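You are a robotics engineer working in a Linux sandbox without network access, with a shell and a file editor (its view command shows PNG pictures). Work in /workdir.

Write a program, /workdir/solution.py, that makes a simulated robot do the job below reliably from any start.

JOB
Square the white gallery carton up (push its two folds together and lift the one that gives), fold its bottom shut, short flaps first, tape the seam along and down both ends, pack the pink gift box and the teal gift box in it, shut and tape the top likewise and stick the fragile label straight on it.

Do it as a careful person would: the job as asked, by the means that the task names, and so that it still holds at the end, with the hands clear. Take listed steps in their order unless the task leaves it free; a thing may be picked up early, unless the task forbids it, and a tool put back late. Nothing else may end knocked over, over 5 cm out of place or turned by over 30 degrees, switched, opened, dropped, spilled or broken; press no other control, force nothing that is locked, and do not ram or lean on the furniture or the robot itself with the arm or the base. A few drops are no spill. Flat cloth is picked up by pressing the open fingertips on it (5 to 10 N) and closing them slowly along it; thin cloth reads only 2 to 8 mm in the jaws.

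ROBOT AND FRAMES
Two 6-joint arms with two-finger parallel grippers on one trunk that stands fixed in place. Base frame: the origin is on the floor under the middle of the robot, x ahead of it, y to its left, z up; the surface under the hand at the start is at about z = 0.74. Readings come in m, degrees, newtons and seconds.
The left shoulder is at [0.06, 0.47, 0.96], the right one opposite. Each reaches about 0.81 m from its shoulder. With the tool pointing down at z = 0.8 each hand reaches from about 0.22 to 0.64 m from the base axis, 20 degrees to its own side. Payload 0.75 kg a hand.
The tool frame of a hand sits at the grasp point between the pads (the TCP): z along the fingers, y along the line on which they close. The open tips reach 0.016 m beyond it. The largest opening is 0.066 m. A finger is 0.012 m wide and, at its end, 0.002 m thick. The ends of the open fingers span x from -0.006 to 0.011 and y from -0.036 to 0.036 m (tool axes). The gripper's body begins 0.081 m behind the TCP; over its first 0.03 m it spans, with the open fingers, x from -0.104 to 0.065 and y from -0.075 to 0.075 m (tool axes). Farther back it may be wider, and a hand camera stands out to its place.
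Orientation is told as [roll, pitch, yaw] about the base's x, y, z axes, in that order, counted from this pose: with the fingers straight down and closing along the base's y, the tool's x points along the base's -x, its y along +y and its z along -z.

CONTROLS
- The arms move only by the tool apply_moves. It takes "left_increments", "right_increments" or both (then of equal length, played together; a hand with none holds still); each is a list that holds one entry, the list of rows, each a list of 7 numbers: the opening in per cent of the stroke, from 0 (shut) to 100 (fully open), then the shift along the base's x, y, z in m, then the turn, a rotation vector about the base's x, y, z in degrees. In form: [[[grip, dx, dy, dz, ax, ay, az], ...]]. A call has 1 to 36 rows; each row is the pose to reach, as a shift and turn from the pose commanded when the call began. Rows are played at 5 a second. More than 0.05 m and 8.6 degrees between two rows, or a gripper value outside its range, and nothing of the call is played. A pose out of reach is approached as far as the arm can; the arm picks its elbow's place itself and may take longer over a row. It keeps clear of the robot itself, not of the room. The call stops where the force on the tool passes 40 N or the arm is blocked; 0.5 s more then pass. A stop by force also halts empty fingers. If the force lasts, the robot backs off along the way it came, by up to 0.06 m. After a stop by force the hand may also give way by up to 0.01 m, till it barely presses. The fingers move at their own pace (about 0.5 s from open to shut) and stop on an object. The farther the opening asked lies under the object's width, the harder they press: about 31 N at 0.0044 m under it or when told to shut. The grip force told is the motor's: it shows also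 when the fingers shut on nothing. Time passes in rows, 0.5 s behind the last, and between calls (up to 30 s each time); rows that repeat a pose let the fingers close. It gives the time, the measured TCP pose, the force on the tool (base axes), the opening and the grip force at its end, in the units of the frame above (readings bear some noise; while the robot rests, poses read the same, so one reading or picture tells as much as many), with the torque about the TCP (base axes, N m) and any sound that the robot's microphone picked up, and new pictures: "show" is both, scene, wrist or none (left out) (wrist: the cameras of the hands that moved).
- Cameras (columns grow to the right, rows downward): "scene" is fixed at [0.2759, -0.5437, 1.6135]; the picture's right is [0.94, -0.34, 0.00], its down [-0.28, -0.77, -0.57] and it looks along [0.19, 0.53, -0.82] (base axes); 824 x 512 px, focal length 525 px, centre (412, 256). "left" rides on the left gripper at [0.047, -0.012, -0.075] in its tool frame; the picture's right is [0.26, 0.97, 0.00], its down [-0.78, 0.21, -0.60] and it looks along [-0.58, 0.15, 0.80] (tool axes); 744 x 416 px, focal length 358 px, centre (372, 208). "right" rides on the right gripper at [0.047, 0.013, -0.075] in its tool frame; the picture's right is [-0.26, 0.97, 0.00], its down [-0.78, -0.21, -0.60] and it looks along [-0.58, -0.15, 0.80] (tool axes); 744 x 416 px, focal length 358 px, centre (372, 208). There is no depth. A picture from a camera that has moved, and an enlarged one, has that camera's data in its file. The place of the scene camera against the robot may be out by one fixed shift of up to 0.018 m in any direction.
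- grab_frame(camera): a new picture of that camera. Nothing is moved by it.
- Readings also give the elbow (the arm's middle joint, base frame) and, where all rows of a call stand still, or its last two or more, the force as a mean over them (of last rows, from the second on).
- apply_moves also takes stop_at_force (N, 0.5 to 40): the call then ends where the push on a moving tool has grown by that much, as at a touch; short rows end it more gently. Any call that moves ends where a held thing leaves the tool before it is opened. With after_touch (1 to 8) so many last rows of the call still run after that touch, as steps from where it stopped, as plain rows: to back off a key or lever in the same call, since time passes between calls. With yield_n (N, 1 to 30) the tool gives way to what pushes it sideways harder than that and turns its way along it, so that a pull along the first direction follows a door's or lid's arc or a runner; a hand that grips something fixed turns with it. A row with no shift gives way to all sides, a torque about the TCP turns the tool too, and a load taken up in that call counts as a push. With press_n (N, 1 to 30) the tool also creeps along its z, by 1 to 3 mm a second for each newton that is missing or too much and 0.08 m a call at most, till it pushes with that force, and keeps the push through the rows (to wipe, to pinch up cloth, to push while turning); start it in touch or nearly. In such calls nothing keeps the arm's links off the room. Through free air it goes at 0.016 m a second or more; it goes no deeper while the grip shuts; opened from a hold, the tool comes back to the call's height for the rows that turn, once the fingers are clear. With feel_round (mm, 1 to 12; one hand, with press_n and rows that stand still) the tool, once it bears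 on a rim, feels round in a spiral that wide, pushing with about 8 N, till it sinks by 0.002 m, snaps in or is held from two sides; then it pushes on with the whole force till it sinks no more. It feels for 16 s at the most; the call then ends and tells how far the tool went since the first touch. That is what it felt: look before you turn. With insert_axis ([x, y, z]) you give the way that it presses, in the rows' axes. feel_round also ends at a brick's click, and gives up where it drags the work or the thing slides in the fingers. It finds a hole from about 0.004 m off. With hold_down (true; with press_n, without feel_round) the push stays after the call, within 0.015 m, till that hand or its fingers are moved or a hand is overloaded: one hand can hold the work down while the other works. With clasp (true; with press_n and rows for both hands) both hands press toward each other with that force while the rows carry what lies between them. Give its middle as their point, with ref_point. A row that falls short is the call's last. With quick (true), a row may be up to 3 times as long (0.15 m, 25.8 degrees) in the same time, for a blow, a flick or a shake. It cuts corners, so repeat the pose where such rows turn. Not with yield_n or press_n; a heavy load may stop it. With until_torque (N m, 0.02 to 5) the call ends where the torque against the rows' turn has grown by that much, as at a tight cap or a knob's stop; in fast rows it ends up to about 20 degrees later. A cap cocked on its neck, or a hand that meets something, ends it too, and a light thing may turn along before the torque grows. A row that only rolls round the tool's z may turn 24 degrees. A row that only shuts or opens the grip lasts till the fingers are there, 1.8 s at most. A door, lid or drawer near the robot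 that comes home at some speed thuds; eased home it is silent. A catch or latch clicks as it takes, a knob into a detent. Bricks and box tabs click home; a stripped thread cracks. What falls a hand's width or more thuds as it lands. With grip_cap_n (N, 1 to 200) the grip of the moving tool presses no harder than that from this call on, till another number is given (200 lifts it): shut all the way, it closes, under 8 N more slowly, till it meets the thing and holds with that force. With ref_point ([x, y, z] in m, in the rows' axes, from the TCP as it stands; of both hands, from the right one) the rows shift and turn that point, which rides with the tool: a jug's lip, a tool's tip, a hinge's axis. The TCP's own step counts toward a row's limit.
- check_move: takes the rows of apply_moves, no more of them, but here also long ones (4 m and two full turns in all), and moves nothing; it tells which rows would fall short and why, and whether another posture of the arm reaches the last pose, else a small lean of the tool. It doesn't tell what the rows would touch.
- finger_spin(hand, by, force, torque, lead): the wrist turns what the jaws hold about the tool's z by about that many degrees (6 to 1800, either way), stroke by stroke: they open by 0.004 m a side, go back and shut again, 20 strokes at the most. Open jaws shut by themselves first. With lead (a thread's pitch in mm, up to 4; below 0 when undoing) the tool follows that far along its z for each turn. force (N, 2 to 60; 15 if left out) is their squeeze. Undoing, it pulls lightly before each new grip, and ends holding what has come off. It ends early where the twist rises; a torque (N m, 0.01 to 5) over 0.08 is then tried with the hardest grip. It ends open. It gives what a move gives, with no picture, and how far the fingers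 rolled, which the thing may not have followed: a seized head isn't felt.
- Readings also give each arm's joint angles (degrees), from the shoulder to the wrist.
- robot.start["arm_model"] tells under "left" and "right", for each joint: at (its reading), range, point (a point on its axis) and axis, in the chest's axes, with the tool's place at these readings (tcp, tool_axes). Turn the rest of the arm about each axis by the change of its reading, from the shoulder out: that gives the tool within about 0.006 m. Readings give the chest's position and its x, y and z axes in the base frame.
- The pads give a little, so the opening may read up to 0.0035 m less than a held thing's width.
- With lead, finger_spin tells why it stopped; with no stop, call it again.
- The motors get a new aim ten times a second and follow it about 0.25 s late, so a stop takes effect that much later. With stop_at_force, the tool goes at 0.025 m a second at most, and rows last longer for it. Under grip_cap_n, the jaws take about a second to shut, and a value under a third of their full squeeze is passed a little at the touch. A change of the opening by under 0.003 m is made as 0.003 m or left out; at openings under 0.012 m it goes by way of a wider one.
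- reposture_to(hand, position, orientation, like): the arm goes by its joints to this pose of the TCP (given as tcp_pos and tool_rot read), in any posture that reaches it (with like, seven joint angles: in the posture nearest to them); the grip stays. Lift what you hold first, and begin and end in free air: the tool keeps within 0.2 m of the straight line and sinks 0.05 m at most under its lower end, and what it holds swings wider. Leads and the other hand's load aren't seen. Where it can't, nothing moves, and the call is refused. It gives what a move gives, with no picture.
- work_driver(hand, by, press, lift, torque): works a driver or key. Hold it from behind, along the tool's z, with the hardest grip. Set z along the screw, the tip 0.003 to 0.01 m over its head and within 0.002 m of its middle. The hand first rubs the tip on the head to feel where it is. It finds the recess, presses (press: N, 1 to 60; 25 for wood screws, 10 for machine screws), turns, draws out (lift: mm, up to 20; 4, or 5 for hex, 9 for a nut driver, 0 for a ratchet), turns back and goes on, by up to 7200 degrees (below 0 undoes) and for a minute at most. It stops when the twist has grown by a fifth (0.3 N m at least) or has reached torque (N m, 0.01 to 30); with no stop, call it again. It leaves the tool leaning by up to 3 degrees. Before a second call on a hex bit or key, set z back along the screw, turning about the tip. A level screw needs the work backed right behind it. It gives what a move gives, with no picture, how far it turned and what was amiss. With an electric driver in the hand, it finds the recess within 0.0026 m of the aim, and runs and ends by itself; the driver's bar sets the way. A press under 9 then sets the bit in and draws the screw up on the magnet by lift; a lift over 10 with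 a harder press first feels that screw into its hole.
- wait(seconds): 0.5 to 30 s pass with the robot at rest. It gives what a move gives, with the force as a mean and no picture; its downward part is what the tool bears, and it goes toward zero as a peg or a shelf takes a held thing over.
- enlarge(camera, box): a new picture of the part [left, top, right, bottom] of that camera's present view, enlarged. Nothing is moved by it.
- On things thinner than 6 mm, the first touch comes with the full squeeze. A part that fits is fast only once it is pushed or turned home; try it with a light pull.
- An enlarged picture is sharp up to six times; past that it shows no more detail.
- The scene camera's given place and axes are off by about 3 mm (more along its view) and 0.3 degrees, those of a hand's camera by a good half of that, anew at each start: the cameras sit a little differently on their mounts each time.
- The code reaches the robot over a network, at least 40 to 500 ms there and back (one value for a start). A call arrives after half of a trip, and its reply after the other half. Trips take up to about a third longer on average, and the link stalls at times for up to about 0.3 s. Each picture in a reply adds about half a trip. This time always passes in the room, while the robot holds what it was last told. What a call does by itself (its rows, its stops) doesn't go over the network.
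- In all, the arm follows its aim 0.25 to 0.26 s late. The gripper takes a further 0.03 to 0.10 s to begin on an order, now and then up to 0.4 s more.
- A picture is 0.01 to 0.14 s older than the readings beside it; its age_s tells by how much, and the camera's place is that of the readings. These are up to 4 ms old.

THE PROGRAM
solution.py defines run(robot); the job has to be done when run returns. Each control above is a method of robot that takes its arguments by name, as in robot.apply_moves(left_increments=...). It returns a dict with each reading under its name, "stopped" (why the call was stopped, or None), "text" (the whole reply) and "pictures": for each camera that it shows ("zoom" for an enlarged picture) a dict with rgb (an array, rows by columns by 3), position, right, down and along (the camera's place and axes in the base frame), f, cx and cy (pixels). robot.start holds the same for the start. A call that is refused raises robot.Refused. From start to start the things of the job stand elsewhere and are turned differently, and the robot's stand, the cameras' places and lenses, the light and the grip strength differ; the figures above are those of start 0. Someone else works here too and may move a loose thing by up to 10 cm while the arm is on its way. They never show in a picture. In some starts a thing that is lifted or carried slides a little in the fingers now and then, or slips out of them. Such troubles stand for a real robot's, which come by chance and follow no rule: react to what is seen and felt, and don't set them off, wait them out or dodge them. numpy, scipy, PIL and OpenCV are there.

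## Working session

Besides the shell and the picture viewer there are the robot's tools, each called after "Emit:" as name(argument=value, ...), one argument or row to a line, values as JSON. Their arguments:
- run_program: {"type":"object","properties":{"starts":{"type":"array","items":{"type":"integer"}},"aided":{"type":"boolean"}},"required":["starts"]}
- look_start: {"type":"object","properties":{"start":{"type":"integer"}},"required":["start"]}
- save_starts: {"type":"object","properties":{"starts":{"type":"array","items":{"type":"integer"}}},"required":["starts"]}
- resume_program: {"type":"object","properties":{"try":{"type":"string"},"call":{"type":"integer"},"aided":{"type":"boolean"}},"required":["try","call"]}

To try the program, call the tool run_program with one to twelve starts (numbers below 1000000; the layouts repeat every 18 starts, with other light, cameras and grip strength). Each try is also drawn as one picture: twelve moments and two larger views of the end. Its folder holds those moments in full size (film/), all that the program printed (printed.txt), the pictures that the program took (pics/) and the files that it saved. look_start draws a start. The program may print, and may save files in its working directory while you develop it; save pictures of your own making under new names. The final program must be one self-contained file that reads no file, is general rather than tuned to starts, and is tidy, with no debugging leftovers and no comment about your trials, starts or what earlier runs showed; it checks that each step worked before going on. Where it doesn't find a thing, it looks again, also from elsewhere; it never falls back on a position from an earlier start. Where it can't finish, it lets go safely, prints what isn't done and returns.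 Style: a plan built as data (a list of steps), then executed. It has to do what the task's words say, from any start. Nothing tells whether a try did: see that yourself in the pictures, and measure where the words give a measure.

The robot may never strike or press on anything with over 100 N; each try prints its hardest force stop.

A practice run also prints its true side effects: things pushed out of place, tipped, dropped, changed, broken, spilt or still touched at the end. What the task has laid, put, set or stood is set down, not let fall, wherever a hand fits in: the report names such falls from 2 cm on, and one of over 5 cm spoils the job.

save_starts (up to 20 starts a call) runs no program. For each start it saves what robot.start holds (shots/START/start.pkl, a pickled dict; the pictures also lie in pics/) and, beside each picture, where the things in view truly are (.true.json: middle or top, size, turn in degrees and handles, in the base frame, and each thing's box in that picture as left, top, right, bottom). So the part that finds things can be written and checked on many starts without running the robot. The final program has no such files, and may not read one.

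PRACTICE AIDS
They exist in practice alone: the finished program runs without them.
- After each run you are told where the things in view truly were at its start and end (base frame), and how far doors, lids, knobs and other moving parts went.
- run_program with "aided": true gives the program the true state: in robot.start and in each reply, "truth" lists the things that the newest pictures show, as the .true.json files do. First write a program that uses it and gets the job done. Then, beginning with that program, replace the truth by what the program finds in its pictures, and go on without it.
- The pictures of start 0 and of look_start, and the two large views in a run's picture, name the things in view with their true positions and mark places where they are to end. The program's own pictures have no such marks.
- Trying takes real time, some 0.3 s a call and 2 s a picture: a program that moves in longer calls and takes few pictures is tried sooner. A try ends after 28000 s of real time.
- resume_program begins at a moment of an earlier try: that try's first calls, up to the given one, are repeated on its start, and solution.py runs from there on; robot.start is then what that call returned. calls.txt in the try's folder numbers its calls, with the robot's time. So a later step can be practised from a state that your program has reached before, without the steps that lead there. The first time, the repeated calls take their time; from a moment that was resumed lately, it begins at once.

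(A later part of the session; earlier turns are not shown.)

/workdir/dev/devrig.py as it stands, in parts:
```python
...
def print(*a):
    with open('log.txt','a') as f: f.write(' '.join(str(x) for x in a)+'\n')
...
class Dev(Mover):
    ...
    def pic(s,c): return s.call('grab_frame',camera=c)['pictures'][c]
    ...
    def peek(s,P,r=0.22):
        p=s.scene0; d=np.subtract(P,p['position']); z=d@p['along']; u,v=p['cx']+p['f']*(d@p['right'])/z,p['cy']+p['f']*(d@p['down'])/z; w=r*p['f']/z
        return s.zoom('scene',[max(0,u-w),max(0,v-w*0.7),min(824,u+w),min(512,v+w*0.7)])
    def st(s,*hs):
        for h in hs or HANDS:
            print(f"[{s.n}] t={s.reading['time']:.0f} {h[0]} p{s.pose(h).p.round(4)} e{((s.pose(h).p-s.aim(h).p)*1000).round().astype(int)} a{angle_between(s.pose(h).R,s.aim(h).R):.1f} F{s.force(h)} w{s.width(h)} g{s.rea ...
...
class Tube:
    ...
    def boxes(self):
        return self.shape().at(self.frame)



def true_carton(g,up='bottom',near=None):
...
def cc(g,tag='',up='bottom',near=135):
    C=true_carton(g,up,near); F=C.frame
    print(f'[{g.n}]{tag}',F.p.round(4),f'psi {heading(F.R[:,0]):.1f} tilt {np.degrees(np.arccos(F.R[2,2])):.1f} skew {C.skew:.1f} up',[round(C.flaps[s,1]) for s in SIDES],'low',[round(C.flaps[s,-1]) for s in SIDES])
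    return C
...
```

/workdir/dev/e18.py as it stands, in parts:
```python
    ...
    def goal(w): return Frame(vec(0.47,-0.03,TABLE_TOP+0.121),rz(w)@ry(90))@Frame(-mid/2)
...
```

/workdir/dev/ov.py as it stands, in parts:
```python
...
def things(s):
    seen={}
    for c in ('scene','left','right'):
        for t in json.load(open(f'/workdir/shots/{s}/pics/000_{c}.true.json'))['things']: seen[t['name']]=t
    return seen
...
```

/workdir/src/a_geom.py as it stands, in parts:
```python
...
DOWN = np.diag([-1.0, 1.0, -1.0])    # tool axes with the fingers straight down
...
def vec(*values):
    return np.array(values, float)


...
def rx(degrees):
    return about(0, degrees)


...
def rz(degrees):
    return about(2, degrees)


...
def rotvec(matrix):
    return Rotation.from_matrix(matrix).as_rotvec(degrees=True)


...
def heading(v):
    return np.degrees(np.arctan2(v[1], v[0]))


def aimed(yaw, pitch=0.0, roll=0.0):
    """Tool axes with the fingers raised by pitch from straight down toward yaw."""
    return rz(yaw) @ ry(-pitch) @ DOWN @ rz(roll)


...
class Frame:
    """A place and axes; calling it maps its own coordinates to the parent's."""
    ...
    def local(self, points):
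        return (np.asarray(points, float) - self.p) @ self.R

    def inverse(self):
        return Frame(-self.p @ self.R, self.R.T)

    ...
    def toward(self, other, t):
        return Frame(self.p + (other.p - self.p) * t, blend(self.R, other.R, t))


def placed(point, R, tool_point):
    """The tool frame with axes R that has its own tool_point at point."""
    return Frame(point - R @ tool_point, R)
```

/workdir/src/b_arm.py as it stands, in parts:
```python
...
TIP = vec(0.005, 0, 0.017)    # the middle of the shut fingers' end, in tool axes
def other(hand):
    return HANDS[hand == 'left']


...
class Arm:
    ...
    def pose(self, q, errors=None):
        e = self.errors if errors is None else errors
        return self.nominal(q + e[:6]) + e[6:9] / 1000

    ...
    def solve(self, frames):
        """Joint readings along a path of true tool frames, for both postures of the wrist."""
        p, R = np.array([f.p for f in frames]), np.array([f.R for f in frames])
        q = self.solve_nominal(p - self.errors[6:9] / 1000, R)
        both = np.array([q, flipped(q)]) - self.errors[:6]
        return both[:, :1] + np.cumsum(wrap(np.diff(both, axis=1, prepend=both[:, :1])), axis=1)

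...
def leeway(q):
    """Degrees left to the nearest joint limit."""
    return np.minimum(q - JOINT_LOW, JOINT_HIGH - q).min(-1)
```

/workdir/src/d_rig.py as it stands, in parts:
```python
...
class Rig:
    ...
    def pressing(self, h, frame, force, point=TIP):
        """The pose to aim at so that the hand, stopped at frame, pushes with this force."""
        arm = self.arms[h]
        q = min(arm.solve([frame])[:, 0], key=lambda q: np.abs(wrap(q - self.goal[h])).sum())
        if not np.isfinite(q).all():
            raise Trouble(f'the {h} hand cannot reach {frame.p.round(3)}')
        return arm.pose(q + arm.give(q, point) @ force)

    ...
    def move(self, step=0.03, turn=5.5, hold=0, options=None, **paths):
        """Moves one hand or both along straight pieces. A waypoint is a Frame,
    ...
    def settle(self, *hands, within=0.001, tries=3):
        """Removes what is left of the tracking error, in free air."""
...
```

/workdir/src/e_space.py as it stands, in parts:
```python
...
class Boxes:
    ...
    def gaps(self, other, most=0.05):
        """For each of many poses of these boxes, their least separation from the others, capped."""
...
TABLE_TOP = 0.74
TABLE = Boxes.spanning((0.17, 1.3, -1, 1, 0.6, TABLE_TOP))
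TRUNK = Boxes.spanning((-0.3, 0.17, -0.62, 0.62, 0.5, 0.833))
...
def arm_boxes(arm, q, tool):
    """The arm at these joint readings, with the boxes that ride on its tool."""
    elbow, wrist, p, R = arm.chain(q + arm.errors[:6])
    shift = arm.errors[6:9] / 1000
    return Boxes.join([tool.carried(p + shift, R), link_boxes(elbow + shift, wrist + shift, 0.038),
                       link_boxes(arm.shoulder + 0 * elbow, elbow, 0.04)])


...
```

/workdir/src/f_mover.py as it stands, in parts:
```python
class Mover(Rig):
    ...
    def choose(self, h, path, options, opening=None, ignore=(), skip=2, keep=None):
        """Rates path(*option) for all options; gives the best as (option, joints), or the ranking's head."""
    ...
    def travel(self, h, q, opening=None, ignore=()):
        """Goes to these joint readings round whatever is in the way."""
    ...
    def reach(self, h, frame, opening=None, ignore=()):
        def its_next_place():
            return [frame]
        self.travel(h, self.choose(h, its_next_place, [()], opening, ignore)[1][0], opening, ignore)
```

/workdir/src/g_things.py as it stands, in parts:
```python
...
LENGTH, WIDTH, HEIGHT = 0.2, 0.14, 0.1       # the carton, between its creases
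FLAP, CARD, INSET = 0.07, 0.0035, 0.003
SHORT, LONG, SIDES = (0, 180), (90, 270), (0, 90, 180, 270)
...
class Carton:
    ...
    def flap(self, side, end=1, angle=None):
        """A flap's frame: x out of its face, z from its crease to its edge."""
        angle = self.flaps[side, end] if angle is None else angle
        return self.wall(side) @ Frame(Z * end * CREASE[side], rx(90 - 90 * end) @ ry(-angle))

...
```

```bash
cd /workdir; for f in e14 e18 e27 e34; do echo "#### $f"; cat dev/$f.py; done
```

```text
#### e14
def experiment(g):
    g.known(6)
    lead=vec(0.0005,0,0.017); trail=vec(0.01,0,0.017)
    c=np.array(g.truth['carton']['centre']); c[2]=0.74
    def L(x,z,p=28): return placed(c+vec(-0.117+x,-0.01,z),aimed(0,p,0),lead)
    TR=rx(45)@DOWN; low=fingertip(-1)
    def R(th,r,x=-0.1,out=0.0):
        return placed(c+vec(x,-0.1-r*cosd(th)-out*sind(th),0.0035+r*sind(th)-out*cosd(th)),TR,low)
    def R0(y,z): return placed(c+vec(-0.1,-0.237+y,z),TR,low)
    g.repose('right',g.arms['right'].joints([R0(-0.01,0.13)])[0])
    g.repose('left',g.arms['left'].joints([L(-0.01,0.14)])[0])
    g.move(left=(L(-0.008,0.02),0.004),right=R0(-0.008,0.012))
    g.move(left=L(-0.007,0.007),right=R0(-0.006,0.002),step=0.005); g.settle('left','right')
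    g.move(left=[L(0.002,0.007),L(0.001,-0.003)],step=0.003)
    g.move(right=R0(0.006,0.001),step=0.003)
    g.move(right=[R(10,0.13,out=0.003),R(20,0.13,out=0.003)]+[R(t,0.127,out=0.004) for t in range(30,71,10)],step=0.01); g.cs('up')
    g.move(right=[R(t,0.127,out=0.004) for t in range(60,14,-5)],step=0.01); g.cs('rest')
    K=Frame(g.truth['carton']['centre'],rz(g.truth['carton']['yaw']+90))+Z*0.0018
    def L2(x,z): return placed(K(x,-0.03,z),K.R@aimed(0,45,0),trail)
    def R2(th,out=0.0035,r=0.125):
        p=np.interp(th,[20,60,90,150],[75,80,70,25])
        return placed(K(0,-0.1-r*cosd(th)-out*sind(th),r*sind(th)-out*cosd(th)),K.R@aimed(90,p,0),lead)
    g.move(right=[g.aim('right')-Y*0.04,g.aim('right')-Y*0.04+Z*0.08])
    g.move(left=[g.aim('left')+vec(-0.01,0,0.015),(L2(-0.135,0.012),0.066),L2(-0.105,0.008),L2(-0.105,-0.008)],step=0.01); g.st('left'); g.cs()
    th0=g.th()
    g.move(right=[R2(th0,0.01)+vec(0,-0.03,0.05),R2(th0,0.01)-Y*0.03,R2(th0,0.01)]); g.peek(c+Z*0.05)
    for top in (90,110,130,145):
        g.move(right=[R2(t) for t in np.arange(th0,top,6)]+[R2(top)],step=0.015,hold=3); g.cs('held'); g.st('right')
        if top==130: g.peek(c+Z*0.05)
        g.move(right=[R2(t) for t in np.arange(top,top*0.45,-4)],step=0.01,hold=3); g.cs('free'); th0=top*0.45
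    g.call('wait',seconds=20); g.cs('later')
#### e18
def experiment(g):
    load_truth(g); g.things['board']=Thing(Frame(vec(0.73,-0.1,TABLE_TOP)),BOARD_SHAPE)
    K=K_of(g); g.things['carton']=tube=Tube(K,g.th())
    g.move(left=[g.aim('left')+vec(-0.02,0,0.015),g.aim('left')+vec(-0.06,0,0.03)],right=[g.aim('right')+vec(0,-0.03,0.03),g.aim('right')+vec(0,-0.08,0.1)])
    g.reach('left',Frame(vec(0.33,0.25,1.0),DOWN)); g.cs()
    K=K_of(g); th=g.th(); g.things['carton']=tube=Tube(K,th)
    mid=rx(-th)@Y*-WIDTH
    def grip(yaw,s): return Frame(mid+vec(-0.055,0,CARD/2),rz(yaw)@tool_axes(X,Z*s))
    def goal(w): return Frame(vec(0.47,-0.03,TABLE_TOP+0.121),rz(w)@ry(90))@Frame(-mid/2)
    def path(yaw,s,w):
        H=grip(yaw,s); a,b=K@H,goal(w)@H
        return [a-a.R[:,2]*0.1,a,a+Z*0.05]+[(a+Z*0.1).toward(b+Z*0.06,t) for t in np.linspace(0,1,8)]+[b]
    (yaw,s,w),q=g.choose('right',path,[(yaw,s,w) for yaw in (0,15,-15) for s in (1,-1) for w in (90,-90)],opening=0.03,ignore=('carton',)); print(yaw,s,w,q.round())
    P=path(yaw,s,w)
    g.travel('right',q[0],0.04); g.settle('right'); g.move(right=P[1],step=0.015); g.settle('right'); g.st('right'); g.cs()
    g.move(right=0.0,hold=3); g.st('right'); g.cs(); g.peek(K.p+Z*0.08)
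    g.move(right=P[2:4],step=0.015); g.st('right'); g.cs()
    g.move(right=P[4:-1],step=0.015,turn=4); g.st('right'); g.cs(); g.peek(K.p+Z*0.15)
    g.move(right=P[-1]+Z*0.002,step=0.008); g.st('right'); g.cs()
    g.move(right=0.03,hold=2); g.move(right=P[-1]+Z*0.12); g.cs(); g.peek(K.p+Z*0.15); print(K_of(g).p,K_of(g).R,goal(w).p)
#### e27
def experiment(g):
    C=cc(g)
    def pinch(side,s,lean,a): return C.flap(side,1,a)@Frame(vec(0,0,0.06),rx(lean)@tool_axes(-Z,X*s))
    def prebend(side,s,lean): return [pinch(side,s,lean,0)+Z*0.05]+[pinch(side,s,lean,a) for a in range(0,51,10)]
    (side,s,lean),q=g.choose('right',prebend,[(side,s,lean) for lean in (0,15,-15) for side in (180,0) for s in (1,-1)],0.03,ignore=('carton',)); print(side,s,lean,q[[0,-1]].round().tolist())
    P=prebend(side,s,lean)
    g.travel('right',q[0],0.03); g.settle('right'); g.move(right=P[1],step=0.015); g.settle('right'); g.move(right=0.0,hold=3,options=dict(grip_cap_n=20)); cc(g,'pinched'); g.st('right')
    g.move(right=P[2:],step=0.008,turn=4,hold=2); cc(g,'bent'); g.st('right'); g.peek(C.frame.p+Z*0.1)
    g.move(right=[pinch(side,s,lean,a) for a in (40,28)],step=0.008,turn=4); g.move(right=0.03,hold=2); T=g.aim('right'); g.move(right=T-T.R[:,2]*0.06); C=cc(g,'free')
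    who={'right':180,'left':0}
    def at(h,a,s,out=0):
        f=lambda *v:np.interp(a,[0,30,60,90,110,135,160],v); side=who[h]
        R=C.wall(side).R@aimed(180,f(32,25,15,8,4,0,0),s*90); op=f(50,55,62,62,55,38,20)/1000
        inner=np.sign(R[:,1]@-C.wall(side).R[:,0])
        return placed(C.flap(side,1,a)(CARD/2+out+0.002*max(0,cosd(a)),0,f(56,56,54,50,47,42,38)/1000)+R@X*-0.01,R,fingertip(inner,op)),op
    S={}
    for h in ('right','left'):
        a0=C.flaps[who[h],1]
        def folding(s): return [at(h,a0,s,0.02)[0]+Z*0.04]+[at(h,a,s)[0] for a in np.linspace(a0,160,10)]
        (S[h],),q=g.choose(h,folding,[(1,),(-1,)],0.06,ignore=('carton',other(h))); print(S,q[[0,-1]].round().tolist()); g.travel(h,q[0],0.05)
    A={h:C.flaps[who[h],1] for h in who}
    g.move(**{h:at(h,A[h],S[h],0.008) for h in who},step=0.01); g.settle('left','right'); cc(g); g.st()
    for top in (35,55,75,95,115,135,150,160):
        n=max(2,int((top-min(A.values()))/5))
        if g.move(**{h:[at(h,a,S[h]) for a in np.linspace(A[h],top,n+1)[1:]] for h in who},step=0.006,hold=1): break
        D=cc(g,f'held {top}'); A={h:top for h in who}
        print('    ',*[(h,((g.aim(h)(TIP)-g.pose(h)(TIP))@C.wall(who[h]).R*1000).round(),g.width(h),g.reading[h+'_gripper_force']) for h in who])
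        if abs(D.skew)>20: break
        if top in(95,160): g.peek(C.frame.p+Z*0.1)
    g.move(**{h:[at(h,a,S[h]) for a in np.arange(top,top*0.4,-8)] for h in who},step=0.008,hold=2); cc(g,'free'); g.call('wait',seconds=10); cc(g,'later')
#### e34
def shift(g,goal,h='right'):
    C=g.things['carton']
    def pinch(side,s,lean,u): return C.frame.inverse()@C.wall(side)@Frame(vec(0,u,0.056),rx(lean)@tool_axes(-Z,X*s))
    def carrying(*o):
        H=pinch(*o); a,b=C.frame@H,goal@H
        return [a+Z*0.1,a]+[(a+Z*0.008).toward(b+Z*0.008,t) for t in np.linspace(0,1,5)]+[b+Z*0.002,b+Z*0.1]
    o,q=g.choose(h,carrying,[(side,s,lean,0) for lean in (0,15,-15) for side in LONG for s in (1,-1)],0.03,ignore=('carton',)); print(o)
    P=carrying(*o); g.travel(h,q[0],0.03); g.settle(h); g.move(**{h:P[1]},step=0.015); g.move(**{h:0.0},hold=3,options=dict(grip_cap_n=20))
    g.move(**{h:P[2:-2]},step=0.015,turn=4); g.move(**{h:P[-2]},step=0.005); g.move(**{h:0.03},hold=2); g.move(**{h:P[-1]}); C.frame=goal
def experiment(g):
    g.reach('left',Frame(vec(0.33,0.25,1.0),DOWN)); C=cc(g)
    shift(g,Frame(vec(0.41,-0.155,0.861),rz(133))); C=cc(g,'moved')
    who={'right':90,'left':270}
    def at(h,a,s,yaw,out=0):
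        f=lambda *v:np.interp(a,[0,45,90],v); side=who[h]
        R=C.wall(side).R@aimed(180+yaw,f(55,50,45),s)
        return placed(C.flap(side,1,a)(CARD/2+out+0.002,0,f(56,52,48)/1000),R,TIP)
    O={}
    for h in ('right','left'):
        def folding(*o): return [at(h,0,*o,0.02)+Z*0.02]+[at(h,a,*o) for a in range(0,91,15)]
        O[h],q=g.choose(h,folding,[(s,yaw) for yaw in (0,20,-20,40,-40,55,-55) for s in (0,90,-90,180)],0.0,ignore=('carton',other(h))); print(O,q[[0,-1]].round().tolist()); g.travel(h,q[0],0.0)
    g.move(**{h:at(h,0,*O[h],0.006) for h in who},step=0.01); g.settle('left','right'); cc(g); a0=0
    for top in (20,50,80,92):
        if g.move(**{h:[at(h,a,*O[h]) for a in np.r_[np.arange(a0,top,5),top]] for h in who},step=0.006,hold=1): break
        cc(g,f'held {top}'); a0=top
        if top>30 and g.things['carton'].flaps[90,1]<top-30: break
    g.call('wait',seconds=5); g.peek(C.frame.p+Z*0.1)
    g.move(**{h:[at(h,a,*O[h]) for a in range(90,39,-10)]+[at(h,40,*O[h],0.03)] for h in who},step=0.008); C=cc(g,'free')
    F=C.frame; top=0.051+CARD/2+0.002
    G=g.things['gun'].frame
    held=Frame(vec(-0.055,GUN_HANDLE_Y,0.0),aimed(0,35,180))
    T=G@held; back=T-T.R[:,2]*0.07
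    g.reach('right',back,STROKE); g.move(right=T,step=0.015); g.settle('right')
    g.move(right=0.0,hold=3,options=dict(grip_cap_n=200))
    g.gun0=g.things.pop('gun'); g.held=held=Frame(vec(0.002,0,-0.014),ry(19)).inverse()@held; g.loads['right']=GUN_SHAPE.at(held.inverse())
    g.move(right=T+Z*0.1,step=0.015); print(gun_truth(g,g.pose('right')@held.inverse())); C=cc(g,'gun')
    def hold(s,p,z=0): return placed(F(0.066,0,top+z),F.R@aimed(180,p,s),TIP)
    def holding(s,p): return [hold(s,p,z) for z in (0.06,0.03,0)]
    o,q=g.choose('left',holding,[(s,p) for p in (45,55) for s in (0,180)],STROKE,ignore=('carton',)); print(o,q[-1].round())
    g.travel('left',q[0],STROKE); g.settle('left')
    g.move(left=[hold(*o,0.04),hold(*o,0.015)],step=0.005); cc(g,'half')
    g.move(left=g.pressing('left',hold(*o),-Z*14),step=0.005,hold=2); cc(g,'both'); g.st('left'); print(g.effort('left').round(1)); g.peek(F.p+Z*0.05)
```

```bash
cd /workdir; for f in e35 e37 e38 e39; do echo "#### $f"; cat dev/$f.py; done; cat dev/dry.py; cat runs/068*/log.txt
```

```text
#### e35
def experiment(g):
    C=cc(g); F=Frame(C.frame.p,rz(heading(C.frame.R[:,0]))); g.F=F
    def gun(x,z,lean): return F@placed(vec(x,0,z),ry(lean)@np.column_stack([-Z,-X,Y]),GUN_ROLLER)@g.held
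    def pr(x,z,lean,fx,fz): return g.pressing('right',gun(x,z,lean),F.R@vec(fx,0,fz),g.held.local(GUN_ROLLER))
    def show(tag):
        D=true_carton(g,near=135); G=true_gun(g); rp=g.held.local(GUN_ROLLER)
        print(g.n,tag,'carton',(F.local(D.frame.p)*1000).round(),'roller',(F.local(G(GUN_ROLLER))*1000).round(),'axis',(G.R[:,2]@F.R*57.3).round(),'aim',(F.local(g.aim('right')(rp))*1000).round(),'F',(g.force('right')@F.R).round())
    x0=-0.1155; L=-45
    g.pic('right'); g.held=true_gun(g).inverse()@g.pose('right'); print(g.held.p,rotvec(g.held.R@aimed(0,54,180).T))
    g.move(right=gun(x0-0.006,0,L),step=0.01); g.settle('right'); show('ready')
    g.move(right=[gun(x0,0,L),pr(x0,0,L,9,0)-F.R@Y*0.005],step=0.003,hold=2); show('pressed')
    for z in (0.015,0.03,0.047): g.move(right=pr(x0,z,L,9,0)-F.R@Y*0.005,step=0.004); show('up')
    for a in (30,60,90):
        g.move(right=[pr(-0.1015-0.014*cosd(b),0.051+0.014*sind(b),L+b*0.4,7*cosd(b),-4*sind(b))-F.R@Y*0.005 for b in (a-20,a-10,a)],step=0.004,turn=3); show(f'corner {a}')
    for x,l in ((-0.06,5),(-0.02,15),(0.01,20)): g.move(right=pr(x,0.065,l,0,-4)-F.R@Y*0.003,step=0.006,turn=3); show('top')
    g.peek(F(-0.05,0,0.03),0.15)
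#### e37
def experiment(g):
    C=cc(g); F=g.F; top=0.0545
    def gun(x,z,lean): return F@placed(vec(x,0,z),ry(lean)@np.column_stack([-Z,-X,Y]),GUN_ROLLER)@g.held
    def pr(x,z,lean,fx,fz): return g.pressing('right',gun(x,z,lean),F.R@vec(fx,0,fz),g.held.local(GUN_ROLLER))-F.R@Y*0.003
    def show(tag):
        D=true_carton(g,near=135); G=true_gun(g); rp=g.held.local(GUN_ROLLER); N=g.pose('right')@g.held.inverse()
        print(g.n,tag,'carton',(F.local(D.frame.p)*1000).round(),round(heading(D.frame.R[:,0]),1),'roller',(F.local(G(GUN_ROLLER))*1000).round(),'twist',rotvec(N.R.T@G.R).round(1),'eff',(g.effort('right',rp)@F.R).round(1),g.width('right'))
    x1=0.1155; L=next(l for l in range(75,40,-3) if np.isfinite(g.arms['right'].solve([pr(x1,0.05,l,-8,0),pr(x1,0.0,l,-8,0),gun(x1,0.05,l)])).all()); print('L',L)
    rest=[gun(0.085,0.065,30),gun(0.1,0.065,40),gun(x1,0.05,L),gun(x1,0,L),gun(x1,0,35)]
    q=g.arms['right'].follow([g.aim('right')]+rest,g.goal['right'])[1:]
    swept=arm_boxes(g.arms['right'],q,g.tool('right')); g.things['swept']=Thing(Frame(vec(0,0,0)),Boxes(swept.middle.reshape(-1,3),swept.axes.reshape(-1,3,3),swept.half.reshape(-1,3)))
    T=g.pose('left'); g.move(left=[T+Z*0.005,T+Z*0.03+F.R@X*0.02],step=0.01)
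    def steady(x,y,yaw,p,s,z=0): return placed(F(x,y,top+z),F.R@aimed(yaw,p,s),TIP)
    def steadying(*o): return [steady(*o,0.03),steady(*o),steady(*o,-0.02)+Z*0.0199]
    R=g.choose('left',steadying,[(x,y,yaw,p,s) for y in (-0.015,-0.03) for x in (0,-0.025) for yaw in (100,115,130,145) for p in (45,60) for s in (0,180,90,-90)],0.0,ignore=('carton','right'),keep=3); print([(round(r[0],2),r[1]) for r in R])
    o,q=R[0][1:3]; del g.things['swept']
    def waiting(d,z): return [steady(*o,z)+F.R@Y*-d]
    _,qw=g.choose('left',waiting,[(d,z) for d in (0.04,0.06,0.08) for z in (0.03,0.06)],0.0); g.travel('left',qw[0],0.0); show('left away')
    g.move(right=[pr(0.04,0.065,25,0,-4),pr(0.085,0.065,30,0,-4)],step=0.006,turn=3); show('top end')
    g.move(left=[steady(*o,0.02),steady(*o,0.005)],step=0.01); g.move(left=g.pressing('left',steady(*o),-Z*14),step=0.005,hold=1); show('steady'); print(g.effort('left').round(1))
    g.move(right=pr(0.1015,0.065,38,0,-4),step=0.006,turn=3)
    for a in (30,60,90):
        g.move(right=[pr(0.1015+0.014*sind(b),0.051+0.014*cosd(b),38+(L-38)*b/90,-8*sind(b),-4*cosd(b)) for b in (a-20,a-10,a)],step=0.004,turn=3); show(f'corner {a}')
    for z in (0.033,0.016,-0.002): g.move(right=pr(x1,z,L,-8,0),step=0.004); show('down')
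    g.move(right=pr(x1,0,L,-2,0),step=0.004)
    for l in (50,42,35,28): g.move(right=pr(x1,0,l,-2,0),step=0.004,turn=3); show(f'lean {l}')
    g.move(right=[gun(x1+0.03,0,30),gun(x1+0.03,0.12,20)],step=0.01); show('away')
    T=g.pose('left'); g.move(left=[T+Z*0.005,T+Z*0.06],step=0.01)
    look(g,'left',F(0.1,0,0.0),[(y,p,r) for y in (-40,-60,-20) for p in (40,50) for r in (0,180)],d=0.25) if 0 else 0
    g.reach('left',Frame(vec(0.33,0.25,1.0),DOWN))
    T=g.gun0.frame@Frame(vec(-0.055,GUN_HANDLE_Y,0.0),aimed(0,35,180))
    g.reach('right',T+Z*0.1); g.move(right=T+Z*0.001,step=0.008,hold=2)
    g.move(right=STROKE,hold=2); g.move(right=T-T.R[:,2]*0.07); g.loads['right']=None; g.things['gun']=g.gun0; g.pic('right'); print(g.truth['red tape gun'],g.gun0.frame.p,heading(g.gun0.frame.R[:,0]))
    look(g,'left',F(0.1,0,0.02),[(y,p,r) for y in (-40,-60,-20) for p in (60,50) for r in (0,180)]); g.peek(F.p+Z*0.05); cc(g)
#### e38
def experiment(g):
    C=cc(g); F=C.frame; zc=-0.01; a=F(0,0,zc)
    g.reach('left',Frame(vec(0.3,0.2,1.02),DOWN))
    goal=Frame(vec(0.42,-0.1,TABLE_TOP+0.053),rz(130)@rx(180)); b=goal(0,0,zc); psi0=heading(F.R[:,0])
    def carton(t,way):
        "t: 0..1 lift, 1..2 turn, 2..3 lower"
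        s=np.clip(t-1,0,1); z=np.interp(t,[0,1,2,3],[a[2],0.895,0.895,b[2]+0.001])
        return placed(np.r_[(a+(b-a)*s)[:2],z],rz(psi0+(130-psi0)*s)@rx(180*s*way),vec(0,0,zc)),s
    ts=np.r_[0,0.5,np.linspace(1,2,19),2.25,2.5,2.75,3]
    x=LENGTH/2+CARD
    def driver(t,way,roll,out=0):
        K,s=carton(t,way); p=np.interp(s,[0,0.5,1],[58,90,122]); R=K.R@aimed(180,p,roll)
        return placed(K(x+out+0.0045*abs(cosd(p)),0,zc),R,TIP)
    def pivot(t,way,yaw,roll,out=0):
        K,s=carton(t,way); return placed(K(-x-out-0.003,0,zc),aimed(heading(K.R[:,0])+yaw,60,roll),TIP)
    def turning(way,roll): return [driver(0,way,roll,0.03)]+[driver(t,way,roll) for t in ts]+[driver(3,way,roll,0.04)]
    (way,roll),ql=g.choose('left',turning,[(w,r) for w in (1,-1) for r in (0,180)],STROKE,ignore=('carton','right')); print(way,roll,ql[::6].round().tolist())
    def bearing(yaw,r): return [pivot(0,way,yaw,r,0.03)]+[pivot(t,way,yaw,r) for t in ts]
    o,qr=g.choose('right',bearing,[(y,r) for y in (0,-15,-30) for r in (0,180)],0.0,ignore=('carton','left')); print(o,qr[::8].round().tolist())
    g.travel('left',ql[0],STROKE); g.travel('right',qr[0],0.0)
    g.move(left=driver(0,way,roll,0.004),right=pivot(0,way,*o,0.004),step=0.008); g.settle('left','right'); cc(g)
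    def L(t,f=8): return g.pressing('left',driver(t,way,roll),carton(t,way)[0].R@X*-f)
    def Rr(t,f=8): return g.pressing('right',pivot(t,way,*o),carton(t,way)[0].R@X*f)
    def show(t):
        D=true_carton(g,near=135); K=carton(t,way)[0]; print(g.n,t,(K.local(D.frame.p)*1000).round(),rotvec(K.R.T@D.frame.R).round(1),g.effort('left').round(1),g.effort('right').round(1))
    g.move(left=[L(0,0),L(0)],right=[Rr(0,0),Rr(0)],step=0.004,hold=2); show(0)
    for part in (ts[1:3],ts[3:7],ts[7:12],ts[12:17],ts[17:21],ts[21:]):
        g.move(left=[L(t) for t in part],right=[Rr(t) for t in part],step=0.008,turn=5); show(part[-1])
        if part[-1]==ts[11]: g.peek(a)
    g.move(left=[L(3,0),driver(3,way,roll,0.04)],right=[Rr(3,0),pivot(3,way,*o,0.04)],step=0.005); show(3); g.peek(b); cc(g,up='top')
#### e39
def experiment(g):
    C=cc(g); F=C.frame; zc=-0.01; x=LENGTH/2+CARD
    def tip(h,p,op,out=0,dz=0,dy=0):
        s=1 if h=='left' else -1
        return placed(F(s*(x+out+0.0045*abs(cosd(p))),dy,zc+dz),F.R@aimed(90+90*s-15*(s<0),p,0),TIP),op
    def P(h,p,op,f,dz=0,dy=0): return g.pressing(h,tip(h,p,op,0,dz,dy)[0],F.R@X*(-f if h=='left' else f)),op
    def show(tag):
        D=true_carton(g,near=135)
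        print(g.n,tag,'carton',(F.local(D.frame.p)*1000).round(),rotvec(F.R.T@D.frame.R).round(1),*[(h[0],(F.local(g.pose(h)(TIP))*1000).round().tolist(),(F.local(g.aim(h)(TIP))*1000).round().tolist(),(g.force(h)@F.R).round().tolist()) for h in HANDS])
    O={'left':STROKE,'right':0}; p=60; show('start')
    for f in (0,4,8,16):
        g.move(**{h:P(h,p,O[h],f) for h in O},step=0.004,hold=1); show(f)
    g.peek(F.p,0.2); g.pic('left'); g.pic('right')
    for dz in (0.008,0.016,0.024): g.move(**{h:P(h,p,O[h],f,dz) for h in O},step=0.004,hold=1); show(dz)
    g.call('wait',seconds=3); show('later'); g.peek(F.p,0.2)
    for dz in (0,-0.015): g.move(**{h:P(h,p,O[h],f,dz) for h in O},step=0.004,hold=1); show(dz)
"dry run of solution.py on an ideal kinematic robot"
import sys,os,pickle,json,glob,runpy,numpy as np,tempfile,traceback
start=int(sys.argv[1]) if len(sys.argv)>1 else 7
os.chdir(tempfile.mkdtemp())
S={'__name__':'sol'}; exec(compile(open('/workdir/solution.py').read(),'/workdir/solution.py','exec'),S)
K={}; exec(open('/workdir/dev/kin.py').read()+open('/workdir/dev/rig.py').read(),K)
st=pickle.load(open(f'/workdir/shots/{start}/start.pkl','rb')); T={}
for x in sorted(glob.glob(f'/workdir/shots/{start}/pics/*.true.json')):
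    d=json.load(open(x))
    for t in (d if isinstance(d,list) else d.get('things',d)): T[t['name']]=t
c=T['white gallery carton']['centre']; T['red tape gun']={'name':'red tape gun','centre':[c[0]+0.033,c[1]-0.433,0.769],'yaw':10.0,'tilt':0,'handles':[[c[0]-0.056,c[1]-0.467,0.769]]}
st['truth']=list(T.values()); pics=st['pictures']
if os.path.exists('/workdir/dev/resume.txt'):
    t,n=open('/workdir/dev/resume.txt').read().split()
    k=pickle.load(open(glob.glob(f'/workdir/runs/{t}*')[0]+f'/st/{n}.pkl','rb')); st={**k['reading'],'pictures':pics,'truth':[]}
Rot=K['Rot']
class R:
    Refused=MemoryError
    def __init__(s):
        s.start=st; s.r={**st,'stopped':None,'text':''}
        s.c={h:(np.array(st[h+'_tcp_pos']),K['rpy2R'](st[h+'_tool_rot'])) for h in ('left','right')}
        if 'k' in globals(): s.c={h:(k['command'][h].p,k['command'][h].R) for h in s.c}
    def put(s,h,p,T,like=None):
        q=K['near_ik'](h,p,T,np.array(s.r[h+'_joint angles'] if like is None else like)); s.c[h]=(p,T)
        s.r[h+'_tcp_pos']=list(p); s.r[h+'_tool_rot']=list(K['R2rpy'](T)); s.r[h+'_joint angles']=list(q)
    def reposture_to(s,hand,position,orientation,like=None): s.put(hand,np.array(position),K['rpy2R'](orientation),like); return dict(s.r)
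    def apply_moves(s,**k):
        for h in ('left','right'):
            if h+'_increments' in k:
                p,T=s.c[h]; last=np.zeros(7)
                for w in map(np.array,k[h+'_increments'][0]):
                    assert k.get('quick') or np.linalg.norm((w-last)[1:4])<=0.05 and (Rot.from_rotvec(w[4:],degrees=True)*Rot.from_rotvec(last[4:],degrees=True).inv()).magnitude()<=np.radians(8.6),'row too long'
                    last=w; s.put(h,p+w[1:4],Rot.from_rotvec(w[4:],degrees=True).as_matrix()@T); s.r[h+'_gripper_width']=w[0]*0.00066
        return dict(s.r)
    def grab_frame(s,camera): return {**s.r,'pictures':pics}
    def enlarge(s,camera,box): return {**s.r,'pictures':{'zoom':pics[camera]}}
    def wait(s,seconds): return dict(s.r)
try: S['run'](R()); print('dry ok')
except Exception as e:
    tb=traceback.extract_tb(e.__traceback__); print('DRY FAIL',repr(e)); [print('  ',f.lineno,f.line[:150]) for f in tb[1:3]]
L=open('log.txt').read() if os.path.exists('log.txt') else ''
print(L if len(sys.argv)>2 else ''.join(l+'\n' for l in L.split('\n') if l.startswith(('TROUBLE','DRY'))),end='')
[184] [ 0.4112 -0.1509  0.861 ] psi 129.7 tilt 0.0 skew -2.1 up [90, 90, 90, 90] low [0, 2, 0, 0]
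184 start carton [0. 0. 0.] [0. 0. 0.] ('l', [110.0, 1.0, -10.0], [110.0, 0.0, -10.0], [-1.0, 1.0, 2.0]) ('r', [-111.0, 1.0, -10.0], [-110.0, -0.0, -10.0], [-1.0, 0.0, 3.0])
185 0 carton [-1.  0.  0.] [0.  0.  1.6] ('l', [106.0, -0.0, -10.0], [106.0, -0.0, -10.0], [-1.0, 1.0, 4.0]) ('r', [-108.0, -1.0, -6.0], [-106.0, 0.0, -10.0], [-9.0, -11.0, -4.0])
186 4 carton [0. 1. 0.] [0.  0.  1.6] ('l', [106.0, -0.0, -10.0], [103.0, -2.0, -6.0], [6.0, 1.0, -6.0]) ('r', [-107.0, -1.0, -6.0], [-98.0, -0.0, -10.0], [-7.0, 2.0, 3.0])
187 8 carton [-1.  0.  0.] [0.  0.  1.6] ('l', [105.0, 0.0, -9.0], [101.0, -4.0, -2.0], [12.0, 1.0, -4.0]) ('r', [-107.0, -0.0, -8.0], [-90.0, -0.0, -10.0], [-10.0, 4.0, 3.0])
188 16 carton [-1.  1.  1.] [0.  0.  1.6] ('l', [104.0, 1.0, -7.0], [96.0, -8.0, 6.0], [22.0, 2.0, -4.0]) ('r', [-108.0, 0.0, -9.0], [-74.0, -0.0, -9.0], [-24.0, -1.0, 2.0])
192 0.008 carton [-1.  1.  0.] [0.  0.  1.6] ('l', [104.0, -0.0, -3.0], [96.0, -9.0, 13.0], [20.0, 2.0, -7.0]) ('r', [-109.0, -1.0, 2.0], [-75.0, -0.0, -1.0], [-25.0, -5.0, -6.0])
193 0.016 carton [-1.  1.  1.] [0.4 0.6 1.6] ('l', [105.0, 0.0, 4.0], [96.0, -9.0, 20.0], [21.0, 3.0, -8.0]) ('r', [-108.0, 0.0, 11.0], [-75.0, -0.0, 7.0], [-21.0, -1.0, -5.0])
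194 0.024 carton [-1.  0.  1.] [0.4 0.6 1.6] ('l', [105.0, -0.0, 11.0], [97.0, -9.0, 28.0], [20.0, 2.0, -7.0]) ('r', [-108.0, 0.0, 18.0], [-75.0, -1.0, 15.0], [-22.0, 0.0, -6.0])
195 later carton [-2.  1.  0.] [-0.4 -0.   2. ] ('l', [104.0, -0.0, 14.0], [97.0, -9.0, 28.0], [20.0, 2.0, -7.0]) ('r', [-109.0, 0.0, 19.0], [-75.0, -1.0, 15.0], [-24.0, -2.0, -5.0])
197 0 carton [-1.  1.  0.] [0.  0.  1.6] ('l', [104.0, -0.0, -8.0], [96.0, -8.0, 6.0], [20.0, 1.0, 6.0]) ('r', [-109.0, 1.0, -7.0], [-74.0, -0.0, -9.0], [-25.0, -1.0, 3.0])
198 -0.015 carton [-1.  1.  0.] [0.  0.  1.6] ('l', [104.0, 0.0, -23.0], [95.0, -8.0, -8.0], [31.0, -2.0, 6.0]) ('r', [-109.0, 3.0, -22.0], [-74.0, 0.0, -25.0], [-19.0, 8.0, 4.0])
end call 198
```

View /workdir/start0/pics/000_scene.png

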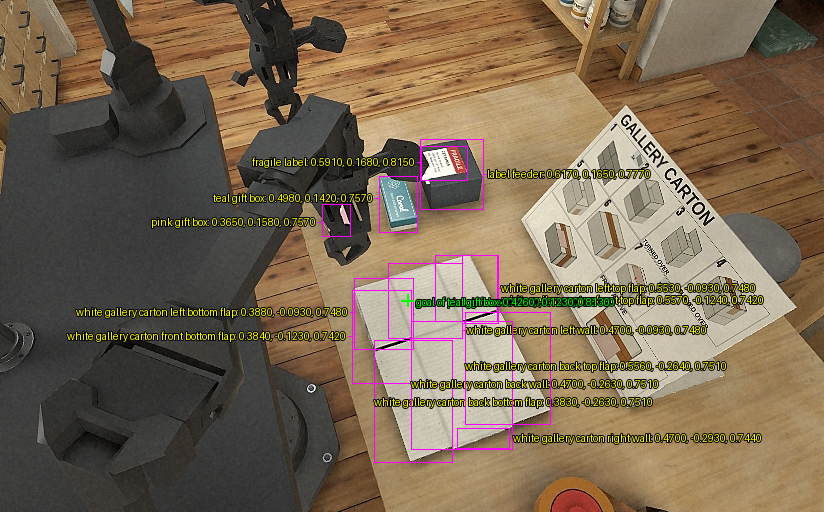

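```bash
cd /workdir
cat > dev/e40.py <<'E'
def experiment(g):
    C=cc(g); F=C.frame; top=0.0545
    g.reach('left',Frame(vec(0.3,0.2,1.02),DOWN))
    def steady(yaw,p,s,z=0): return placed(F(0,0.02,top+z),aimed(yaw,p,s),TIP)
    def steadying(*o): return [steady(*o,0.04),steady(*o)]
    o,q=g.choose('right',steadying,[(yaw,p,s) for p in (30,45) for yaw in (45,60,75) for s in (0,180)],0.0,ignore=('carton',)); print(o)
    g.travel('right',q[0],0.0); g.move(right=steady(*o,0.004),step=0.01); g.move(right=g.pressing('right',steady(*o),-Z*10),step=0.005,hold=1); cc(g)
    def side(p,a,out=0,r=0.056):
        tip=F.local(C.flap(0,-1,a)(CARD/2,0,r)); tip[1]=F.local(C.flap(90,-1)(0,0,0.04))[1]
        return placed(F(tip+X*out),F.R@aimed(180,p,0),vec(0.001,0,0.017))
    def lying(x,y,psi): return Frame(vec(x,y,TABLE_TOP+WIDTH/2+CARD),rz(psi)@rx(90))
    def rolling(p,x,y,psi):
        H=F.inverse()@side(p,40); K=lying(x,y,psi)
        return [side(p,0,0.03),side(p,0),side(p,20),side(p,40)]+[(F+Z*0.035).toward(K+Z*0.07,t)@H for t in np.linspace(0,1,10)]+[K@H,K@H+K.R@X*0.06]
    o2,q=g.choose('left',rolling,[(p,x,y,psi) for p in (60,55,65) for x,y in ((0.44,-0.12),(0.44,-0.08)) for psi in (120,110,130)],0.024,ignore=('carton','right')); print(o2,q[[0,3,-2]].round())
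    P=rolling(*o2); p=o2[0]
    g.travel('left',q[0],0.024); g.move(left=side(p,0,0.005),step=0.01); g.settle('left'); g.pic('left')
    g.move(left=[side(p,a) for a in range(0,41,5)],step=0.004,hold=1); cc(g,'in'); g.st('left'); g.settle('left'); cc(g,'in'); g.st('left')
    g.move(left=0.0,hold=3,options=dict(grip_cap_n=200)); cc(g,'shut'); g.st('left'); g.pic('left')
    T=g.pose('right'); g.move(right=[T+Z*0.005,T+Z*0.06],step=0.01); g.reach('right',Frame(vec(0.33,-0.35,1.05),DOWN))
    H=F.inverse()@P[3]
    def show(tag):
        D=true_carton(g,near=135); K=g.pose('left')@H.inverse(); print(g.n,tag,(K.local(D.frame.p)*1000).round(),rotvec(K.R.T@D.frame.R).round(1),[round(D.flaps[s,-1]) for s in SIDES]); g.st('left')
    g.move(left=P[4],step=0.008); show('lifted')
    g.move(left=P[5:9],step=0.015,turn=4); show('half'); g.peek(F.p)
    g.move(left=P[9:-2],step=0.015,turn=4); show('rolled'); g.peek(F.p)
    g.move(left=P[-2],step=0.008); show('down')
    g.move(left=0.024,hold=2); g.move(left=P[-1],step=0.01); show('free'); g.peek(F.p); cc(g)
E
V=v dev/mk dev/e40.py 064 177
```

```text
dry ok
[177] [ 0.4112 -0.1509  0.861 ] psi 129.7 tilt 0.0 skew -2.1 up [90, 90, 90, 90] low [0, 2, 0, 0]
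(45, 30, 0)
[182] [ 0.4112 -0.1509  0.861 ] psi 129.7 tilt 0.0 skew -2.1 up [90, 90, 90, 90] low [0, 2, 0, 0]
TROUBLE the left hand has no posture for rolling [15]
end call 182
```

```bash
cd /workdir; cat > dev/why.py <<'E'
def why(g,h,frames,opening,ignore=(),skip=2):
    "prints what limits a path"
    tool=g.tool(h,opening,skip)
    parts={'trunk':TRUNK,'table':TABLE,**{n:t.boxes() for n,t in g.things.items() if n not in ignore}}
    if other(h) not in ignore: parts['other']=arm_boxes(g.arms[other(h)],g.goal[other(h)],g.tool(other(h)))
    for q in g.arms[h].solve(frames):
        print(' leeway',leeway(q).round().tolist(),'q4',q[:,4].round().tolist(),'q2min',q[:,2].min().round())
        if np.isfinite(q).all() and leeway(q).min()>-10:
            b=arm_boxes(g.arms[h],q,tool)
            for n,p in parts.items():
                d=b.gaps(p,0.02)
                if d.min()<0.015: print('   ',n,(d*1000).round().tolist())
E
cat dev/why.py >> dev/devrig.py; rm dev/why.py
sed -i "s|^    o2,q=g.choose('left',rolling|    why(g,'left',rolling(60,0.44,-0.12,120),0.024,('carton','right'))\n&|" dev/e40.py; V=v dev/mk dev/e40.py 064 177
```

```text
dry ok
[177] [ 0.4112 -0.1509  0.861 ] psi 129.7 tilt 0.0 skew -2.1 up [90, 90, 90, 90] low [0, 2, 0, 0]
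(45, 30, 0)
[182] [ 0.4112 -0.1509  0.861 ] psi 129.7 tilt 0.0 skew -2.1 up [90, 90, 90, 90] low [0, 2, 0, 0]
 leeway [20.0, 18.0, 16.0, 15.0, 20.0, 23.0, -7.0, -46.0, -74.0, -92.0, -104.0, -114.0, -122.0, -129.0, -123.0, -116.0] q4 [33.0, 30.0, 27.0, 24.0, 23.0, 17.0, 14.0, 15.0, 19.0, 26.0, 33.0, 41.0, 48.0, 56.0, 61.0, 68.0] q2min 83.0
 leeway [21.0, 18.0, 16.0, 15.0, 20.0, 23.0, 25.0, 27.0, 29.0, 30.0, 31.0, 31.0, 31.0, 30.0, 21.0, 27.0] q4 [-32.0, -28.0, -25.0, -23.0, -21.0, -16.0, -12.0, -13.0, -18.0, -24.0, -31.0, -39.0, -47.0, -54.0, -60.0, -67.0] q2min 83.0
    trunk [-34.0, -22.0, -11.0, 1.0, 10.0, 20.0, 20.0, 20.0, 20.0, 20.0, 20.0, 20.0, 20.0, 20.0, 20.0, 20.0]
    table [6.0, 6.0, 9.0, 18.0, 20.0, 20.0, 20.0, 20.0, 20.0, 20.0, 20.0, 20.0, 20.0, 20.0, 20.0, 20.0]
TROUBLE the left hand has no posture for rolling [16]
end call 182
```

```bash
cd /workdir; cat > dev/e40.py <<'E'
def experiment(g):
    C=cc(g); F=C.frame; top=0.0545; op=0.03
    g.reach('right',Frame(vec(0.3,-0.36,1.02),DOWN))
    def steady(yaw,p,s,z=0): return placed(F(0.0,-0.01,top+z),F.R@aimed(yaw,p,s),TIP)
    def steadying(*o): return [steady(*o,0.04),steady(*o)]
    o,q=g.choose('left',steadying,[(yaw,p,s) for p in (45,60) for yaw in (180,160) for s in (0,180)],0.0,ignore=('carton',)); print(o)
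    g.travel('left',q[0],0.0); g.move(left=steady(*o,0.004),step=0.01); g.move(left=g.pressing('left',steady(*o),-Z*10),step=0.005,hold=1); cc(g)
    W=C.flap(180,-1,0); along=rz(C.skew)
    def side(p,a,out=0,r=0.058):
        P=C.flap(90,-1,a)(CARD/2+out,0,r); P=P-F.R[:,0]*W.local(P)[0]/(W.R[:,0]@F.R[:,0])
        return placed(P,F.R@along@aimed(270,p,0),vec(0.001,0,0.017))
    corners=np.array([(x,y,z) for x in (-0.1,0.1) for y in (-0.0735,0.0735) for z in (-0.121,0.0545)])
    def tipped(t,x,y,psi,lift):
        R=rz(heading(F.R[:,0])*(1-t)+psi*t)@rx(90*t)
        return Frame(np.r_[F.p[:2]*(1-t)+vec(x,y)*t,TABLE_TOP+lift-(corners@R[2]).min()],R)
    def rolling(p,x,y,psi):
        H=F.inverse()@side(p,40)
        return [side(p,0,0.03),side(p,0),side(p,20),side(p,40)]+[tipped(t,x,y,psi,0.008)@H for t in np.linspace(0,1,10)]+[tipped(1,x,y,psi,0)@H,tipped(1,x,y,psi,0.06)@H]
    why(g,'right',rolling(60,0.45,-0.12,120),op,('carton','left'))
    o2,q=g.choose('right',rolling,[(p,x,y,psi) for p in (60,55,65) for x,y in ((0.45,-0.12),(0.43,-0.14)) for psi in (120,110,130)],op,ignore=('carton','left')); print(o2,q[[0,3,-2]].round())
    P=rolling(*o2); p=o2[0]
    g.travel('right',q[0],op); g.move(right=side(p,0,0.005),step=0.01); g.settle('right'); g.pic('right')
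    g.move(right=[side(p,a) for a in range(0,41,5)],step=0.004,hold=1); cc(g,'in'); g.st('right'); g.settle('right'); cc(g,'in'); g.st('right')
    g.move(right=0.0,hold=3,options=dict(grip_cap_n=200)); cc(g,'shut'); g.st('right'); g.pic('right')
    T=g.pose('left'); g.move(left=[T+Z*0.005,T+Z*0.06],step=0.01); g.reach('left',Frame(vec(0.3,0.25,1.05),DOWN))
    H=F.inverse()@P[3]
    def show(tag):
        D=true_carton(g,near=135); K=g.pose('right')@H.inverse(); print(g.n,tag,(K.local(D.frame.p)*1000).round(),rotvec(K.R.T@D.frame.R).round(1),[round(D.flaps[s,-1]) for s in SIDES]); g.st('right')
    g.move(right=P[4],step=0.008); show('lifted')
    g.move(right=P[5:9],step=0.015,turn=4); show('half'); g.peek(F.p)
    g.move(right=P[9:-2],step=0.015,turn=4); show('rolled'); g.peek(F.p)
    g.move(right=P[-2],step=0.008); show('down')
    g.move(right=op,hold=2); g.move(right=P[-1],step=0.01); show('free'); g.peek(F.p); cc(g)
E
V=v dev/mk dev/e40.py 064 177
```

```text
dry ok
[177] [ 0.4112 -0.1509  0.861 ] psi 129.7 tilt 0.0 skew -2.1 up [90, 90, 90, 90] low [0, 2, 0, 0]
(160, 45, 180)
[181] [ 0.4112 -0.1509  0.861 ] psi 129.7 tilt 0.0 skew -2.1 up [90, 90, 90, 90] low [0, 2, 0, 0]
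 leeway [-4.0, -6.0, -8.0, -9.0, -9.0, -13.0, -28.0, -166.0, -181.0, -185.0, -186.0, -187.0, -188.0, -189.0, -189.0, -189.0] q4 [67.0, 61.0, 57.0, 53.0, 51.0, 31.0, 11.0, 10.0, 27.0, 44.0, 59.0, 73.0, 87.0, 101.0, 100.0, 108.0] q2min 64.0
 leeway [27.0, 30.0, 31.0, 33.0, 35.0, 38.0, 41.0, 5.0, -9.0, -11.0, -12.0, -12.0, -11.0, -11.0, -11.0, -11.0] q4 [-66.0, -61.0, -57.0, -52.0, -51.0, -31.0, -11.0, -10.0, -27.0, -43.0, -58.0, -72.0, -86.0, -100.0, -99.0, -108.0] q2min 64.0
TROUBLE the right hand has no posture for rolling [20]
end call 181
```

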